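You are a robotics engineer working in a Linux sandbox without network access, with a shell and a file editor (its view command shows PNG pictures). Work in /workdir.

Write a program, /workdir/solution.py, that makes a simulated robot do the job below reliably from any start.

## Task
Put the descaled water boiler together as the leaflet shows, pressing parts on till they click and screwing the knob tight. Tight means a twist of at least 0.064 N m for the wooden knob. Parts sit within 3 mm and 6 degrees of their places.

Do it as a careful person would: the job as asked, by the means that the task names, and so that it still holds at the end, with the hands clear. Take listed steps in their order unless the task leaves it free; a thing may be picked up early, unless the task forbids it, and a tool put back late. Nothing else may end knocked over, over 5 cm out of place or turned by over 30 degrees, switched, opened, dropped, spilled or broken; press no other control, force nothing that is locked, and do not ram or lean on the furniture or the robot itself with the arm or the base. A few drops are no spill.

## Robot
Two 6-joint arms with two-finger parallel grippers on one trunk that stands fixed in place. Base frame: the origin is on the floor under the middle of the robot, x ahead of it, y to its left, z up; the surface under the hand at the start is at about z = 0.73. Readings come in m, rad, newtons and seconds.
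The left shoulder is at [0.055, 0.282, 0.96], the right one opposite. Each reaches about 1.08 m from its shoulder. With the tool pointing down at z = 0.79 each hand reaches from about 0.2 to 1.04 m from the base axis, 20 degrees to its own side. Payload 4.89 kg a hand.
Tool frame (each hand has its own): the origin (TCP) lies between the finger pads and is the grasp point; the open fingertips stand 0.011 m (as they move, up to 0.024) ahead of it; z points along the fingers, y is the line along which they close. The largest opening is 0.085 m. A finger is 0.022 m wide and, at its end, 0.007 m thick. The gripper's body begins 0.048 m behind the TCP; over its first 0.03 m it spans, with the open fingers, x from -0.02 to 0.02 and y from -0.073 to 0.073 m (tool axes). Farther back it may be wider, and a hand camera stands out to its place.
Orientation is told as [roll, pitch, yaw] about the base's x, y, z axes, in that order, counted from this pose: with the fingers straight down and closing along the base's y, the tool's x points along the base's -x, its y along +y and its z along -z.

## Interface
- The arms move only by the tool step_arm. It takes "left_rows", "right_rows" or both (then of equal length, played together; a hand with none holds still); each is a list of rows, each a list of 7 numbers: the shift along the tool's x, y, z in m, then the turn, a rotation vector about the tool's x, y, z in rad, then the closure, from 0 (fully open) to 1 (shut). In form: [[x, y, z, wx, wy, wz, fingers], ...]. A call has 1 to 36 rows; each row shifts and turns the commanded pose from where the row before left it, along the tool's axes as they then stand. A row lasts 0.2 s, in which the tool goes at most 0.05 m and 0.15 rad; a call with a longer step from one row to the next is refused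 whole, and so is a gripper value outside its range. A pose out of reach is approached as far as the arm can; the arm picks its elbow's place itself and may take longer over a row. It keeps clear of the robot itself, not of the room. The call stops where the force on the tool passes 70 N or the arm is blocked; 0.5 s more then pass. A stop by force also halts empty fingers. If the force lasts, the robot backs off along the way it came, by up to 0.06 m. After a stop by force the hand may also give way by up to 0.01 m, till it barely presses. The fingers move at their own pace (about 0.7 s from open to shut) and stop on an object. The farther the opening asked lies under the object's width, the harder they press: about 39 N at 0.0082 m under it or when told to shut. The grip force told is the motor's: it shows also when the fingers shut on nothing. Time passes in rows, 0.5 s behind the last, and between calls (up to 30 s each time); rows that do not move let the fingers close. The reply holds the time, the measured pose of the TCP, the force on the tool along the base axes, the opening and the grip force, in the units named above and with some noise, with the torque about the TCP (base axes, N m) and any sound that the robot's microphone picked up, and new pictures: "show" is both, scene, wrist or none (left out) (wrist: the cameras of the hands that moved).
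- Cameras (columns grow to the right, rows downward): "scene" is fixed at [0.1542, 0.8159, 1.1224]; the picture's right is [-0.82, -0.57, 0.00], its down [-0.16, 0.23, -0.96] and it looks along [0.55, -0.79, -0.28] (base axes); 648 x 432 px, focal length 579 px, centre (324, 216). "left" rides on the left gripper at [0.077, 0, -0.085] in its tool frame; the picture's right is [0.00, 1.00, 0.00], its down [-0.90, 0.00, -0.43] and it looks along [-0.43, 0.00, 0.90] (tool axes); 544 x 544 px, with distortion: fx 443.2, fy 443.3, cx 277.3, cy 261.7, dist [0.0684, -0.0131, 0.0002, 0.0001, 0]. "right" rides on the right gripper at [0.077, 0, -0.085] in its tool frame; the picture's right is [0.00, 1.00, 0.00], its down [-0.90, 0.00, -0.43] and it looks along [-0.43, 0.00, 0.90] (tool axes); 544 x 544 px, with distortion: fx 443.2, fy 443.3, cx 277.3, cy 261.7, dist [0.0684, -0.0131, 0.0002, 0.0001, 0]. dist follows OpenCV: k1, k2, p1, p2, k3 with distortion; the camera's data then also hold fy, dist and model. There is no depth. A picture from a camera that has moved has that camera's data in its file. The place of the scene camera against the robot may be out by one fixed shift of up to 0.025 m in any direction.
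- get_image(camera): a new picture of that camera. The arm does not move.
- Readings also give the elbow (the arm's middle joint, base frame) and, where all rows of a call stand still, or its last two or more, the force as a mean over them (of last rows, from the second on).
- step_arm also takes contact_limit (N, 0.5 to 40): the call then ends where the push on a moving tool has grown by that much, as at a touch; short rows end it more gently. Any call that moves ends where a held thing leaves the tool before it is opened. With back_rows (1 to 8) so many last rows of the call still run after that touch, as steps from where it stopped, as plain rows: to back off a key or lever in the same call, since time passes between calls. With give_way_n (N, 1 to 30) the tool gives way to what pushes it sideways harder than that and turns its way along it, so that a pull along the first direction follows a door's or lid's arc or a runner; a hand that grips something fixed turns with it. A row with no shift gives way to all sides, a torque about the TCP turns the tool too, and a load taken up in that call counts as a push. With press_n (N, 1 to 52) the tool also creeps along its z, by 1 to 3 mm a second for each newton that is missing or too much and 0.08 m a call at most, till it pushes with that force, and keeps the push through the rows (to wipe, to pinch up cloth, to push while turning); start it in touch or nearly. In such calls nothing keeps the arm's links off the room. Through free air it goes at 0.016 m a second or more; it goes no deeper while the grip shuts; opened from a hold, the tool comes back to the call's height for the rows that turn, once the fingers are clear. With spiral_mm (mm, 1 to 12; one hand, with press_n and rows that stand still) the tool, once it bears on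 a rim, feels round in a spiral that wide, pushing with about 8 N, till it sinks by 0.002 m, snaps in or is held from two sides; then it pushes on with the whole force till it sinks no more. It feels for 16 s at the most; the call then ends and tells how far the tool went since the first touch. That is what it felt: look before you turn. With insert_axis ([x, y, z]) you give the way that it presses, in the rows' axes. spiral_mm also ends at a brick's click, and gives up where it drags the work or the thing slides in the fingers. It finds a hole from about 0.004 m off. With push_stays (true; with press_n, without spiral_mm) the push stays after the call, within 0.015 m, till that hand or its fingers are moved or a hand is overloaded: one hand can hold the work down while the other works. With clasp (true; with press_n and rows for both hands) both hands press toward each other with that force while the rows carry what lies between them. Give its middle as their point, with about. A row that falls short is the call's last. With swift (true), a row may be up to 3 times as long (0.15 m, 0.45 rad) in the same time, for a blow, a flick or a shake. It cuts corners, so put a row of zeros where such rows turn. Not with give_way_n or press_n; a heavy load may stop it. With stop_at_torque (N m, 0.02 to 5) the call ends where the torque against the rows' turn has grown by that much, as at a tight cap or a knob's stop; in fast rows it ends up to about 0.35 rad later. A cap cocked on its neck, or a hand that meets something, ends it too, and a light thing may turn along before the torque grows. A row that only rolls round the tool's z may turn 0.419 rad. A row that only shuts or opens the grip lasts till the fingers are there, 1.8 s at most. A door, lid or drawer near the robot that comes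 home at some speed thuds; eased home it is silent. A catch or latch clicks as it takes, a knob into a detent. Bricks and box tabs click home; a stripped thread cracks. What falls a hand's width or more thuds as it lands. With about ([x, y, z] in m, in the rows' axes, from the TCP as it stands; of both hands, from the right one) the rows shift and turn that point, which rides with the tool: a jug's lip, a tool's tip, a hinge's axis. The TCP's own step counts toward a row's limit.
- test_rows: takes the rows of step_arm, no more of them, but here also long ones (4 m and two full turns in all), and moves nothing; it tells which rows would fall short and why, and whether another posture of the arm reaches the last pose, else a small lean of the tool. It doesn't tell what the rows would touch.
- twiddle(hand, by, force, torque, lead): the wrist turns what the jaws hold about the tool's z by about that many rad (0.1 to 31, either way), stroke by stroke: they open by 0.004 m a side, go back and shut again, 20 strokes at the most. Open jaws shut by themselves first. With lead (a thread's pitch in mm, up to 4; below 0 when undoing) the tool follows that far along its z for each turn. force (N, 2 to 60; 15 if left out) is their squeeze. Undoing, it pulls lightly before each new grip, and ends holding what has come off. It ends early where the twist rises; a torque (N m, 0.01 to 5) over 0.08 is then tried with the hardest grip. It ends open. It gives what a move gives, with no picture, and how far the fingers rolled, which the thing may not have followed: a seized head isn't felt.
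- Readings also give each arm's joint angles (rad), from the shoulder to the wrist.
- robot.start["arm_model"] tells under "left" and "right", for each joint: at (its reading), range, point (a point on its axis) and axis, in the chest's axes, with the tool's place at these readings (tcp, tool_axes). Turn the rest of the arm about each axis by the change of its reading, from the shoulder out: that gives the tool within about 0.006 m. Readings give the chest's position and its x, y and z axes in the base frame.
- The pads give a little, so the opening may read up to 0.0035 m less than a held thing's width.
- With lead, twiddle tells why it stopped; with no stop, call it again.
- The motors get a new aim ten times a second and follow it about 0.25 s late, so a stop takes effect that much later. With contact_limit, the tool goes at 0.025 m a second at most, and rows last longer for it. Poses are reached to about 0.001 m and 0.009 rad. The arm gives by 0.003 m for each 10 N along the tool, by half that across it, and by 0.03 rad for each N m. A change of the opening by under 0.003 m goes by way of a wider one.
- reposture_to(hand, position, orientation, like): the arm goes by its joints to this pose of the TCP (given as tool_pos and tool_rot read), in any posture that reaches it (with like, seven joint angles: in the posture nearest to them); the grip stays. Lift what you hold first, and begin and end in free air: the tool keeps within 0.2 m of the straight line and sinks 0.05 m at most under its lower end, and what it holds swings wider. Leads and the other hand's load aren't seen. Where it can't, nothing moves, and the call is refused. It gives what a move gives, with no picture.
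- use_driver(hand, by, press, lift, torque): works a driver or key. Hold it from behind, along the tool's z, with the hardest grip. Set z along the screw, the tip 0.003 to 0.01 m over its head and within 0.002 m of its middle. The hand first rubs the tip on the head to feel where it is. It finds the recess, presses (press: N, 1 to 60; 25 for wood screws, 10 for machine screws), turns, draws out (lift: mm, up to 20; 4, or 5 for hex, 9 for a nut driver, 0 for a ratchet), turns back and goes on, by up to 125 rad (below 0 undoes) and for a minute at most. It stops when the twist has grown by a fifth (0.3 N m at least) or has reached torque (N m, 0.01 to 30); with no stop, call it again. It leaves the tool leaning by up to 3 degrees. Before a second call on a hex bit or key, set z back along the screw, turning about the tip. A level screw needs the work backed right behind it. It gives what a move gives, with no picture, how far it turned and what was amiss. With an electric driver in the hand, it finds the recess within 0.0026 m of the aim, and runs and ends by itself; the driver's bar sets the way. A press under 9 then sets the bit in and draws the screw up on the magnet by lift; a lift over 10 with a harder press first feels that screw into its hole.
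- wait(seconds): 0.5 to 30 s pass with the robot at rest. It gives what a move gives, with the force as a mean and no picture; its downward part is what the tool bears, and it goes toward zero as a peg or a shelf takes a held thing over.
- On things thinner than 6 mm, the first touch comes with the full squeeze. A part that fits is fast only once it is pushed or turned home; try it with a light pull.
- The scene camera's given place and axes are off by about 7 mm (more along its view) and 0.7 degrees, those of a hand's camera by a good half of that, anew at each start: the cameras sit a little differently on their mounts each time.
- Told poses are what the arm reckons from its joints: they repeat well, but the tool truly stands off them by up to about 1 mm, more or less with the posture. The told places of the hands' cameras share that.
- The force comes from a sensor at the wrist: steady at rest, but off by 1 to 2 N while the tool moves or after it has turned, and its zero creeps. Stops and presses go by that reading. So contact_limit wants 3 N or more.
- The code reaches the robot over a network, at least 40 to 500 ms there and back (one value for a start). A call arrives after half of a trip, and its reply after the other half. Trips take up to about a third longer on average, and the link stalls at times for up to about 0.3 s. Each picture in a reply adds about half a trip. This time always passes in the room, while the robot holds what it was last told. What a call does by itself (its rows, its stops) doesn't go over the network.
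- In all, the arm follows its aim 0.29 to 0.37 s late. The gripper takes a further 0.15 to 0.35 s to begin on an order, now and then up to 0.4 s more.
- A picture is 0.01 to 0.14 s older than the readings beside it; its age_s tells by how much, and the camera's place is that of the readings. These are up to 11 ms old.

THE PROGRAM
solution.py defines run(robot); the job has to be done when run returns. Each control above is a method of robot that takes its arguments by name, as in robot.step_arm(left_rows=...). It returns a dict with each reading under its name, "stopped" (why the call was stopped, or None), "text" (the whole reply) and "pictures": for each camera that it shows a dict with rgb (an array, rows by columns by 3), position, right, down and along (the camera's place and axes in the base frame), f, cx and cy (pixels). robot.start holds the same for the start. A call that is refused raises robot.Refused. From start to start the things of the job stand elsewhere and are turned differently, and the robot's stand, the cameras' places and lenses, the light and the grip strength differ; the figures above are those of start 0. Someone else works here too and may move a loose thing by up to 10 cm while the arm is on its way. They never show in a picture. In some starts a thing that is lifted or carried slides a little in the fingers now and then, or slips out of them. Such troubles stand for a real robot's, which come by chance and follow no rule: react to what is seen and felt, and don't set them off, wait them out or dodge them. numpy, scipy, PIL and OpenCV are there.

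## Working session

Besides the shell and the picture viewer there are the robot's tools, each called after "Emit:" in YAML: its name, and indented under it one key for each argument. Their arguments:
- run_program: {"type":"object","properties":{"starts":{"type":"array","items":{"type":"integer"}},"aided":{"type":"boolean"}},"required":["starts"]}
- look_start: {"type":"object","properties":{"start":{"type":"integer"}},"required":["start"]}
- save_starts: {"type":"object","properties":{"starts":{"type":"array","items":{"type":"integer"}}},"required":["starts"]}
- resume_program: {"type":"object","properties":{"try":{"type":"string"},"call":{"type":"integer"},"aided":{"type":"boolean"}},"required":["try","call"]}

Start 0 reads:
time_s: 0.0
left_tool_pos: [0.6658, 0.2633, 1.0455]
left_tool_rot: [0.0, -0.002, 0.0]
left_wrist_force: [0.0, 0.0, 0.0]
left_ft_torque: [0.0, 0.0, 0.0]
left_finger_gap: 0.0852
left_finger_force: 0.0
left_joint angles: [0.037, 0.302, 0.0, 1.47, 1.773, 1.571, 0.037]
left_elbow: [0.1859, 0.4081, 1.3659]
right_tool_pos: [0.5988, -0.2738, 1.0395]
right_tool_rot: [0.001, 0.0, -0.002]
right_wrist_force: [0.0, 0.0, 0.0]
right_ft_torque: [0.0, 0.0, 0.0]
right_finger_gap: 0.0852
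right_finger_force: 0.0
right_joint angles: [0.023, 0.148, 0.0, 1.677, 1.826, 1.569, 0.024]
right_elbow: [0.1219, -0.4121, 1.38]
chest position: [0.0, -0.0002, 0.9602]
chest axes: [[1.0, -0.0002, 0.0], [0.0002, 1.0, 0.0], [0.0, 0.0, 1.0]]
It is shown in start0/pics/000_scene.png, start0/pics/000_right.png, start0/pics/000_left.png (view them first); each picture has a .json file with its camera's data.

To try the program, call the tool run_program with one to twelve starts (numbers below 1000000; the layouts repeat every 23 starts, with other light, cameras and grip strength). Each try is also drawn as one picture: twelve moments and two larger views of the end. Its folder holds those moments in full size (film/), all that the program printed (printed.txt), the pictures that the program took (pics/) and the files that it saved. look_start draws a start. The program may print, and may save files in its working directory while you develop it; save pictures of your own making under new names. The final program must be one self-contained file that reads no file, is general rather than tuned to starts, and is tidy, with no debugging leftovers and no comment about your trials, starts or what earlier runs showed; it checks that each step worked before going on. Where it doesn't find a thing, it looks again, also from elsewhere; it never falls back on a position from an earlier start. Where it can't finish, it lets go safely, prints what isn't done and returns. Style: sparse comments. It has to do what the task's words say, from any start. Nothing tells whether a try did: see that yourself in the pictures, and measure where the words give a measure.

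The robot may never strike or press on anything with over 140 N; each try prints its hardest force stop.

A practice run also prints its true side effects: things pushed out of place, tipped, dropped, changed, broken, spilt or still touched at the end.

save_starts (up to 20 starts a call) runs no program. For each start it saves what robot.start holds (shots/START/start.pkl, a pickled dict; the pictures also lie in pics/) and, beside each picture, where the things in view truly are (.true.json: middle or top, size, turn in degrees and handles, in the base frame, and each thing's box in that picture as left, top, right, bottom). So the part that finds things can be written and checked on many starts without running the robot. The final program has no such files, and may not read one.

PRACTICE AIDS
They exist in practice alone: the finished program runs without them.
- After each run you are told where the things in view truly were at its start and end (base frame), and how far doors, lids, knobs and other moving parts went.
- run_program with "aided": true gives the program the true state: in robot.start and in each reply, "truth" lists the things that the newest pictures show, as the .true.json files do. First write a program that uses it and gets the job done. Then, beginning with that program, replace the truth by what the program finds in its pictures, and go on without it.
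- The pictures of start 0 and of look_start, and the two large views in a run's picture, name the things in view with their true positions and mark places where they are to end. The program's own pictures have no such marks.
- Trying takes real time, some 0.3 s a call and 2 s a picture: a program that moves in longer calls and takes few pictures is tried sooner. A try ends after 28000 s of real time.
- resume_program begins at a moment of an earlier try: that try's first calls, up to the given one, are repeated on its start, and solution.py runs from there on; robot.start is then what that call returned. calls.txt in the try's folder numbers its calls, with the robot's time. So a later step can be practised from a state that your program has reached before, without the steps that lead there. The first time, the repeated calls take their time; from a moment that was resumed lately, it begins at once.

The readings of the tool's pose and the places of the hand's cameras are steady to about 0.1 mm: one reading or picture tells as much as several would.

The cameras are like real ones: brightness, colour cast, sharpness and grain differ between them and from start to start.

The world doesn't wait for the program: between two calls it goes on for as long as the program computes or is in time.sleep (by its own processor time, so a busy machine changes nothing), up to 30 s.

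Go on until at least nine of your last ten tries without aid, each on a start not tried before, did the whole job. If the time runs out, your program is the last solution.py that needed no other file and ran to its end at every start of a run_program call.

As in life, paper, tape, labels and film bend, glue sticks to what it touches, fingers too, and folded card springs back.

```bash
cd /workdir; ls -laR . | head -50; for f in start0/pics/*.json; do echo $f; cat $f; echo; done; nproc; free -g
```

```text
.:
total 16
drwxr-xr-x  4 agent agent 4096 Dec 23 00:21 .
drwxr-xr-x 22 root  root  4096 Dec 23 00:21 ..
drwxr-xr-x  2 agent agent 4096 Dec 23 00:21 pics
drwxr-xr-x  3 agent agent 4096 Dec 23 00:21 start0

./pics:
total 8
drwxr-xr-x 2 agent agent 4096 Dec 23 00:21 .
drwxr-xr-x 4 agent agent 4096 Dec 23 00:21 ..

./start0:
total 12
drwxr-xr-x 3 agent agent 4096 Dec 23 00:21 .
drwxr-xr-x 4 agent agent 4096 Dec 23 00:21 ..
drwxr-xr-x 2 agent agent 4096 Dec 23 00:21 pics

./start0/pics:
total 1144
drwxr-xr-x 2 agent agent   4096 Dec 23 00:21 .
drwxr-xr-x 3 agent agent   4096 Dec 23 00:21 ..
-rw-r--r-- 1 agent agent    274 Jan  1  1970 000_left.json
-rw-r--r-- 1 agent agent 383574 Jan  1  1970 000_left.png
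-rw-r--r-- 1 agent agent    274 Jan  1  1970 000_right.json
-rw-r--r-- 1 agent agent 364348 Jan  1  1970 000_right.png
-rw-r--r-- 1 agent agent    199 Jan  1  1970 000_scene.json
-rw-r--r-- 1 agent agent 401186 Jan  1  1970 000_scene.png
start0/pics/000_left.json
{"position": [0.5872, 0.2634, 1.1289], "right": [0.0001, 1.0, -0.0016], "down": [0.9025, 0.0006, 0.4308], "along": [0.4308, -0.0015, -0.9025], "f": 443.2, "cx": 277.3, "cy": 261.7, "fy": 443.3, "dist": [0.0684, -0.0131, 0.0002, 0.0001, 0], "model": "radial", "age_s": 0.038}
start0/pics/000_right.json
{"position": [0.5211, -0.2733, 1.1233], "right": [0.0011, 1.0, 0.0002], "down": [0.9031, -0.001, 0.4293], "along": [0.4293, -0.0003, -0.9031], "f": 443.2, "cx": 277.3, "cy": 261.7, "fy": 443.3, "dist": [0.0684, -0.0131, 0.0002, 0.0001, 0], "model": "radial", "age_s": 0.043}
start0/pics/000_scene.json
{"position": [0.1542, 0.8159, 1.1224], "right": [-0.8204, -0.5718, 0.0], "down": [-0.1577, 0.2263, -0.9612], "along": [0.5496, -0.7886, -0.2758], "f": 579.4, "cx": 324.0, "cy": 216.0, "age_s": 0.032}
2
               total        used        free      shared  buff/cache   available
Mem:               3           0           3           0           0           3
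Swap:              0           0           0
```

View /workdir/start0/pics/000_scene.png

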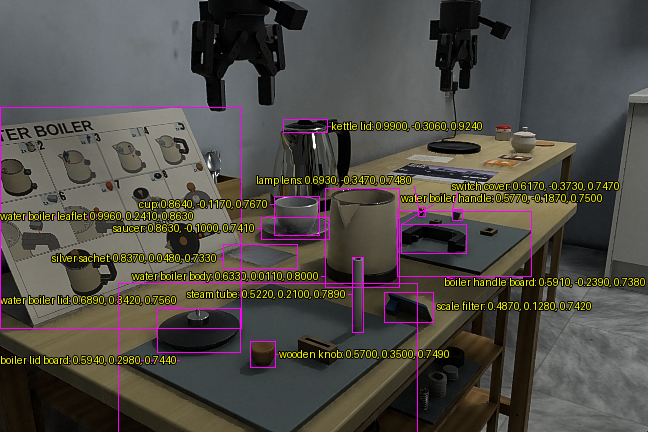

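View /workdir/start0/pics/000_right.png

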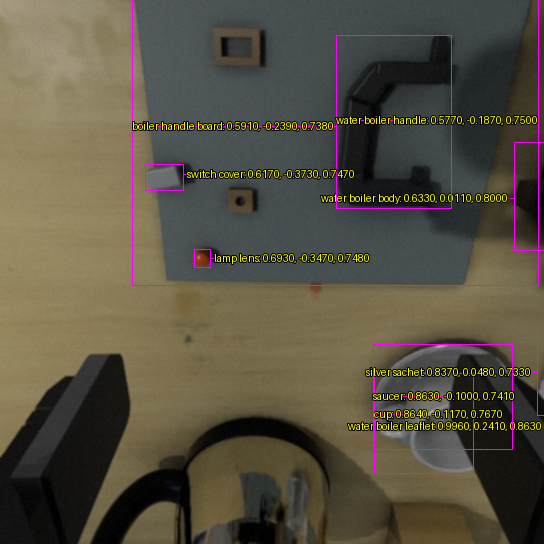

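View /workdir/start0/pics/000_left.png

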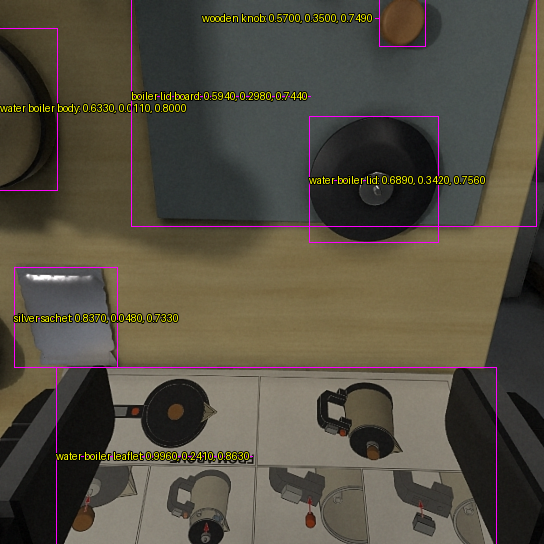

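Emit:
save_starts:
  starts: [0,1,2,3,4,5,6,7,8,9,10,11,12,13,14,15,16,17,18,19]

```text
shots/0: start.pkl, pics/000_scene.true.json, pics/000_right.true.json, pics/000_left.true.json
shots/1: start.pkl, pics/000_scene.true.json, pics/000_right.true.json, pics/000_left.true.json
shots/2: start.pkl, pics/000_scene.true.json, pics/000_right.true.json, pics/000_left.true.json
shots/3: start.pkl, pics/000_scene.true.json, pics/000_right.true.json, pics/000_left.true.json
shots/4: start.pkl, pics/000_scene.true.json, pics/000_right.true.json, pics/000_left.true.json
shots/5: start.pkl, pics/000_scene.true.json, pics/000_right.true.json, pics/000_left.true.json
shots/6: start.pkl, pics/000_scene.true.json, pics/000_right.true.json, pics/000_left.true.json
shots/7: start.pkl, pics/000_scene.true.json, pics/000_right.true.json, pics/000_left.true.json
shots/8: start.pkl, pics/000_scene.true.json, pics/000_right.true.json, pics/000_left.true.json
shots/9: start.pkl, pics/000_scene.true.json, pics/000_right.true.json, pics/000_left.true.json
shots/10: start.pkl, pics/000_scene.true.json, pics/000_right.true.json, pics/000_left.true.json
shots/11: start.pkl, pics/000_scene.true.json, pics/000_right.true.json, pics/000_left.true.json
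shots/12: start.pkl, pics/000_scene.true.json, pics/000_right.true.json, pics/000_left.true.json
shots/13: start.pkl, pics/000_scene.true.json, pics/000_right.true.json, pics/000_left.true.json
shots/14: start.pkl, pics/000_scene.true.json, pics/000_right.true.json, pics/000_left.true.json
shots/15: start.pkl, pics/000_scene.true.json, pics/000_right.true.json, pics/000_left.true.json
shots/16: start.pkl, pics/000_scene.true.json, pics/000_right.true.json, pics/000_left.true.json
shots/17: start.pkl, pics/000_scene.true.json, pics/000_right.true.json, pics/000_left.true.json
shots/18: start.pkl, pics/000_scene.true.json, pics/000_right.true.json, pics/000_left.true.json
shots/19: start.pkl, pics/000_scene.true.json, pics/000_right.true.json, pics/000_left.true.json
```

```bash
cd /workdir; ls -R shots | head -40; ls pics | head; for f in shots/0/*.true.json shots/0/pics/*.true.json; do echo $f; cat $f; echo; done; python3 -V; pip list 2>/dev/null
```

```text
shots:
0
1
10
11
12
13
14
15
16
17
18
19
2
3
4
5
6
7
8
9

shots/0:
pics
start.pkl

shots/0/pics:
000_left.json
000_left.png
000_left.true.json
000_right.json
000_right.png
000_right.true.json
000_scene.json
000_scene.png
000_scene.true.json

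shots/1:
pics
start.pkl
shots/0/*.true.json

shots/0/pics/000_left.true.json
{"time_s": 0.0, "things": [{"name": "water boiler body", "centre": [0.633, 0.011, 0.8], "size": [0.161, 0.128, 0.14], "yaw": -88.0, "tilt": 0, "foot_top_z": [0.73, 0.87], "box": [-11, 28, 57, 190]}, {"name": "scale filter", "centre": [0.487, 0.128, 0.742], "size": [0.022, 0.036, 0.066], "yaw": 81.0, "tilt": 90, "foot_top_z": [0.721, 0.763]}, {"name": "steam tube", "centre": [0.522, 0.21, 0.789], "size": [0.014, 0.014, 0.103], "yaw": -91.0, "tilt": 0, "foot_top_z": [0.738, 0.841]}, {"name": "water boiler handle", "centre": [0.577, -0.187, 0.75], "size": [0.078, 0.024, 0.127], "yaw": -91.0, "tilt": 90, "foot_top_z": [0.738, 0.762]}, {"name": "switch cover", "centre": [0.617, -0.373, 0.747], "size": [0.027, 0.017, 0.019], "yaw": 101.0, "tilt": 0, "foot_top_z": [0.738, 0.757]}, {"name": "lamp lens", "centre": [0.693, -0.347, 0.748], "size": [0.014, 0.014, 0.02], "yaw": -142.0, "tilt": 0, "foot_top_z": [0.738, 0.758]}, {"name": "water boiler lid", "centre": [0.689, 0.342, 0.756], "size": [0.108, 0.108, 0.037], "yaw": -67.0, "tilt": 0, "foot_top_z": [0.738, 0.775], "box": [309, 116, 438, 242]}, {"name": "wooden knob", "centre": [0.57, 0.35, 0.749], "size": [0.03, 0.03, 0.023], "yaw": -152.0, "tilt": 0, "foot_top_z": [0.738, 0.761], "box": [379, -4, 425, 46]}, {"name": "boiler handle board", "centre": [0.591, -0.239, 0.738], "size": [0.29, 0.27, 0.016], "yaw": -91.0, "tilt": 0, "foot_top_z": [0.73, 0.746]}, {"name": "boiler lid board", "centre": [0.594, 0.298, 0.744], "size": [0.29, 0.27, 0.028], "yaw": -91.0, "tilt": 0, "foot_top_z": [0.73, 0.758], "box": [131, -28, 536, 226]}, {"name": "water boiler leaflet", "centre": [0.996, 0.241, 0.863], "size": [0.42, 0.193, 0.265], "yaw": -91.0, "tilt": 0, "foot_top_z":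 [0.73, 0.995], "box": [56, 367, 496, 550]}, {"name": "kettle lid", "centre": [0.99, -0.306, 0.924], "handles": [[0.99, -0.306, 0.935]], "moves": "turns", "axis": [0.99, -0.15, 0.0], "pivot": [0.982, -0.358, 0.925], "now": -0.0, "shut_open": [0.0, 82.0]}, {"name": "cup", "centre": [0.864, -0.117, 0.767], "size": [0.122, 0.092, 0.064], "yaw": -86.0, "tilt": 0, "foot_top_z": [0.735, 0.8]}, {"name": "silver sachet", "centre": [0.837, 0.048, 0.733], "corners": [[0.895, 0.007, 0.732], [0.896, 0.087, 0.732], [0.779, 0.089, 0.733], [0.778, 0.009, 0.732]], "top_z": 0.737, "box": [14, 267, 117, 367]}, {"name": "saucer", "centre": [0.863, -0.1, 0.741], "size": [0.146, 0.146, 0.022], "yaw": -90.0, "tilt": 0, "foot_top_z": [0.73, 0.752]}]}
shots/0/pics/000_right.true.json
{"time_s": 0.0, "things": [{"name": "water boiler body", "centre": [0.633, 0.011, 0.8], "size": [0.161, 0.128, 0.14], "yaw": -88.0, "tilt": 0, "foot_top_z": [0.73, 0.87], "box": [514, 142, 563, 250]}, {"name": "scale filter", "centre": [0.487, 0.128, 0.742], "size": [0.022, 0.036, 0.066], "yaw": 81.0, "tilt": 90, "foot_top_z": [0.721, 0.763]}, {"name": "steam tube", "centre": [0.522, 0.21, 0.789], "size": [0.014, 0.014, 0.103], "yaw": -91.0, "tilt": 0, "foot_top_z": [0.738, 0.841]}, {"name": "water boiler handle", "centre": [0.577, -0.187, 0.75], "size": [0.078, 0.024, 0.127], "yaw": -91.0, "tilt": 90, "foot_top_z": [0.738, 0.762], "box": [336, 35, 451, 208]}, {"name": "switch cover", "centre": [0.617, -0.373, 0.747], "size": [0.027, 0.017, 0.019], "yaw": 101.0, "tilt": 0, "foot_top_z": [0.738, 0.757], "box": [145, 164, 183, 190]}, {"name": "lamp lens", "centre": [0.693, -0.347, 0.748], "size": [0.014, 0.014, 0.02], "yaw": -142.0, "tilt": 0, "foot_top_z": [0.738, 0.758], "box": [194, 249, 210, 267]}, {"name": "water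 boiler lid", "centre": [0.689, 0.342, 0.756], "size": [0.108, 0.108, 0.037], "yaw": -67.0, "tilt": 0, "foot_top_z": [0.738, 0.775]}, {"name": "wooden knob", "centre": [0.57, 0.35, 0.749], "size": [0.03, 0.03, 0.023], "yaw": -152.0, "tilt": 0, "foot_top_z": [0.738, 0.761]}, {"name": "boiler handle board", "centre": [0.591, -0.239, 0.738], "size": [0.29, 0.27, 0.016], "yaw": -91.0, "tilt": 0, "foot_top_z": [0.73, 0.746], "box": [132, -28, 538, 285]}, {"name": "boiler lid board", "centre": [0.594, 0.298, 0.744], "size": [0.29, 0.27, 0.028], "yaw": -91.0, "tilt": 0, "foot_top_z": [0.73, 0.758]}, {"name": "water boiler leaflet", "centre": [0.996, 0.241, 0.863], "size": [0.42, 0.193, 0.265], "yaw": -91.0, "tilt": 0, "foot_top_z": [0.73, 0.995], "box": [557, 416, 564, 426]}, {"name": "kettle lid", "centre": [0.99, -0.306, 0.924], "handles": [[0.99, -0.306, 0.935]], "moves": "turns", "axis": [0.99, -0.15, 0.0], "pivot": [0.982, -0.358, 0.925], "now": -0.0, "shut_open": [0.0, 82.0]}, {"name": "cup", "centre": [0.864, -0.117, 0.767], "size": [0.122, 0.092, 0.064], "yaw": -86.0, "tilt": 0, "foot_top_z": [0.735, 0.8], "box": [374, 373, 473, 473]}, {"name": "silver sachet", "centre": [0.837, 0.048, 0.733], "corners": [[0.895, 0.007, 0.732], [0.896, 0.087, 0.732], [0.779, 0.089, 0.733], [0.778, 0.009, 0.732]], "top_z": 0.737, "box": [537, 325, 564, 415]}, {"name": "saucer", "centre": [0.863, -0.1, 0.741], "size": [0.146, 0.146, 0.022], "yaw": -90.0, "tilt": 0, "foot_top_z": [0.73, 0.752], "box": [373, 344, 512, 449]}]}
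shots/0/pics/000_scene.true.json
{"time_s": 0.0, "things": [{"name": "water boiler body", "centre": [0.633, 0.011, 0.8], "size": [0.161, 0.128, 0.14], "yaw": -88.0, "tilt": 0, "foot_top_z": [0.73, 0.87], "box": [325, 188, 399, 287]}, {"name": "scale filter", "centre": [0.487, 0.128, 0.742], "size": [0.022, 0.036, 0.066], "yaw": 81.0, "tilt": 90, "foot_top_z": [0.721, 0.763], "box": [384, 292, 433, 322]}, {"name": "steam tube", "centre": [0.522, 0.21, 0.789], "size": [0.014, 0.014, 0.103], "yaw": -91.0, "tilt": 0, "foot_top_z": [0.738, 0.841], "box": [352, 257, 363, 332]}, {"name": "water boiler handle", "centre": [0.577, -0.187, 0.75], "size": [0.078, 0.024, 0.127], "yaw": -91.0, "tilt": 90, "foot_top_z": [0.738, 0.762], "box": [401, 224, 466, 253]}, {"name": "switch cover", "centre": [0.617, -0.373, 0.747], "size": [0.027, 0.017, 0.019], "yaw": 101.0, "tilt": 0, "foot_top_z": [0.738, 0.757], "box": [452, 209, 462, 220]}, {"name": "lamp lens", "centre": [0.693, -0.347, 0.748], "size": [0.014, 0.014, 0.02], "yaw": -142.0, "tilt": 0, "foot_top_z": [0.738, 0.758], "box": [418, 207, 425, 216]}, {"name": "water boiler lid", "centre": [0.689, 0.342, 0.756], "size": [0.108, 0.108, 0.037], "yaw": -67.0, "tilt": 0, "foot_top_z": [0.738, 0.775], "box": [157, 308, 240, 352]}, {"name": "wooden knob", "centre": [0.57, 0.35, 0.749], "size": [0.03, 0.03, 0.023], "yaw": -152.0, "tilt": 0, "foot_top_z": [0.738, 0.761], "box": [250, 341, 275, 367]}, {"name": "boiler handle board", "centre": [0.591, -0.239, 0.738], "size": [0.29, 0.27, 0.016], "yaw": -91.0, "tilt": 0, "foot_top_z": [0.73, 0.746], "box": [397, 211, 531, 276]}, {"name": "boiler lid board", "centre": [0.594, 0.298, 0.744], "size": [0.29, 0.27, 0.028], "yaw": -91.0, "tilt": 0, "foot_top_z": [0.73, 0.758], "box": [118, 283, 417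, 432]}, {"name": "water boiler leaflet", "centre": [0.996, 0.241, 0.863], "size": [0.42, 0.193, 0.265], "yaw": -91.0, "tilt": 0, "foot_top_z": [0.73, 0.995], "box": [0, 107, 241, 328]}, {"name": "kettle lid", "centre": [0.99, -0.306, 0.924], "handles": [[0.99, -0.306, 0.935]], "moves": "turns", "axis": [0.99, -0.15, 0.0], "pivot": [0.982, -0.358, 0.925], "now": -0.0, "shut_open": [0.0, 82.0], "box": [283, 119, 327, 132]}, {"name": "cup", "centre": [0.864, -0.117, 0.767], "size": [0.122, 0.092, 0.064], "yaw": -86.0, "tilt": 0, "foot_top_z": [0.735, 0.8], "box": [274, 196, 319, 235]}, {"name": "silver sachet", "centre": [0.837, 0.048, 0.733], "corners": [[0.895, 0.007, 0.732], [0.896, 0.087, 0.732], [0.779, 0.089, 0.733], [0.778, 0.009, 0.732]], "top_z": 0.737, "box": [223, 244, 297, 268]}, {"name": "saucer", "centre": [0.863, -0.1, 0.741], "size": [0.146, 0.146, 0.022], "yaw": -90.0, "tilt": 0, "foot_top_z": [0.73, 0.752], "box": [261, 217, 329, 239]}]}
Python 3.13.15cat: 'shots/0/*.true.json': No such file or directory
```

Emit:
save_starts:
  starts: [20,21,22,23,24,25,26,27,28,29,30,31,32,33,34,35,36,37,38,39]

```text
shots/20: start.pkl, pics/000_scene.true.json, pics/000_right.true.json, pics/000_left.true.json
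shots/21: start.pkl, pics/000_scene.true.json, pics/000_right.true.json, pics/000_left.true.json
shots/22: start.pkl, pics/000_scene.true.json, pics/000_right.true.json, pics/000_left.true.json
shots/23: start.pkl, pics/000_scene.true.json, pics/000_right.true.json, pics/000_left.true.json
shots/24: start.pkl, pics/000_scene.true.json, pics/000_right.true.json, pics/000_left.true.json
shots/25: start.pkl, pics/000_scene.true.json, pics/000_right.true.json, pics/000_left.true.json
shots/26: start.pkl, pics/000_scene.true.json, pics/000_right.true.json, pics/000_left.true.json
shots/27: start.pkl, pics/000_scene.true.json, pics/000_right.true.json, pics/000_left.true.json
shots/28: start.pkl, pics/000_scene.true.json, pics/000_right.true.json, pics/000_left.true.json
shots/29: start.pkl, pics/000_scene.true.json, pics/000_right.true.json, pics/000_left.true.json
shots/30: start.pkl, pics/000_scene.true.json, pics/000_right.true.json, pics/000_left.true.json
shots/31: start.pkl, pics/000_scene.true.json, pics/000_right.true.json, pics/000_left.true.json
shots/32: start.pkl, pics/000_scene.true.json, pics/000_right.true.json, pics/000_left.true.json
shots/33: start.pkl, pics/000_scene.true.json, pics/000_right.true.json, pics/000_left.true.json
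shots/34: start.pkl, pics/000_scene.true.json, pics/000_right.true.json, pics/000_left.true.json
shots/35: start.pkl, pics/000_scene.true.json, pics/000_right.true.json, pics/000_left.true.json
shots/36: start.pkl, pics/000_scene.true.json, pics/000_right.true.json, pics/000_left.true.json
shots/37: start.pkl, pics/000_scene.true.json, pics/000_right.true.json, pics/000_left.true.json
shots/38: start.pkl, pics/000_scene.true.json, pics/000_right.true.json, pics/000_left.true.json
shots/39: start.pkl, pics/000_scene.true.json, pics/000_right.true.json, pics/000_left.true.json
```

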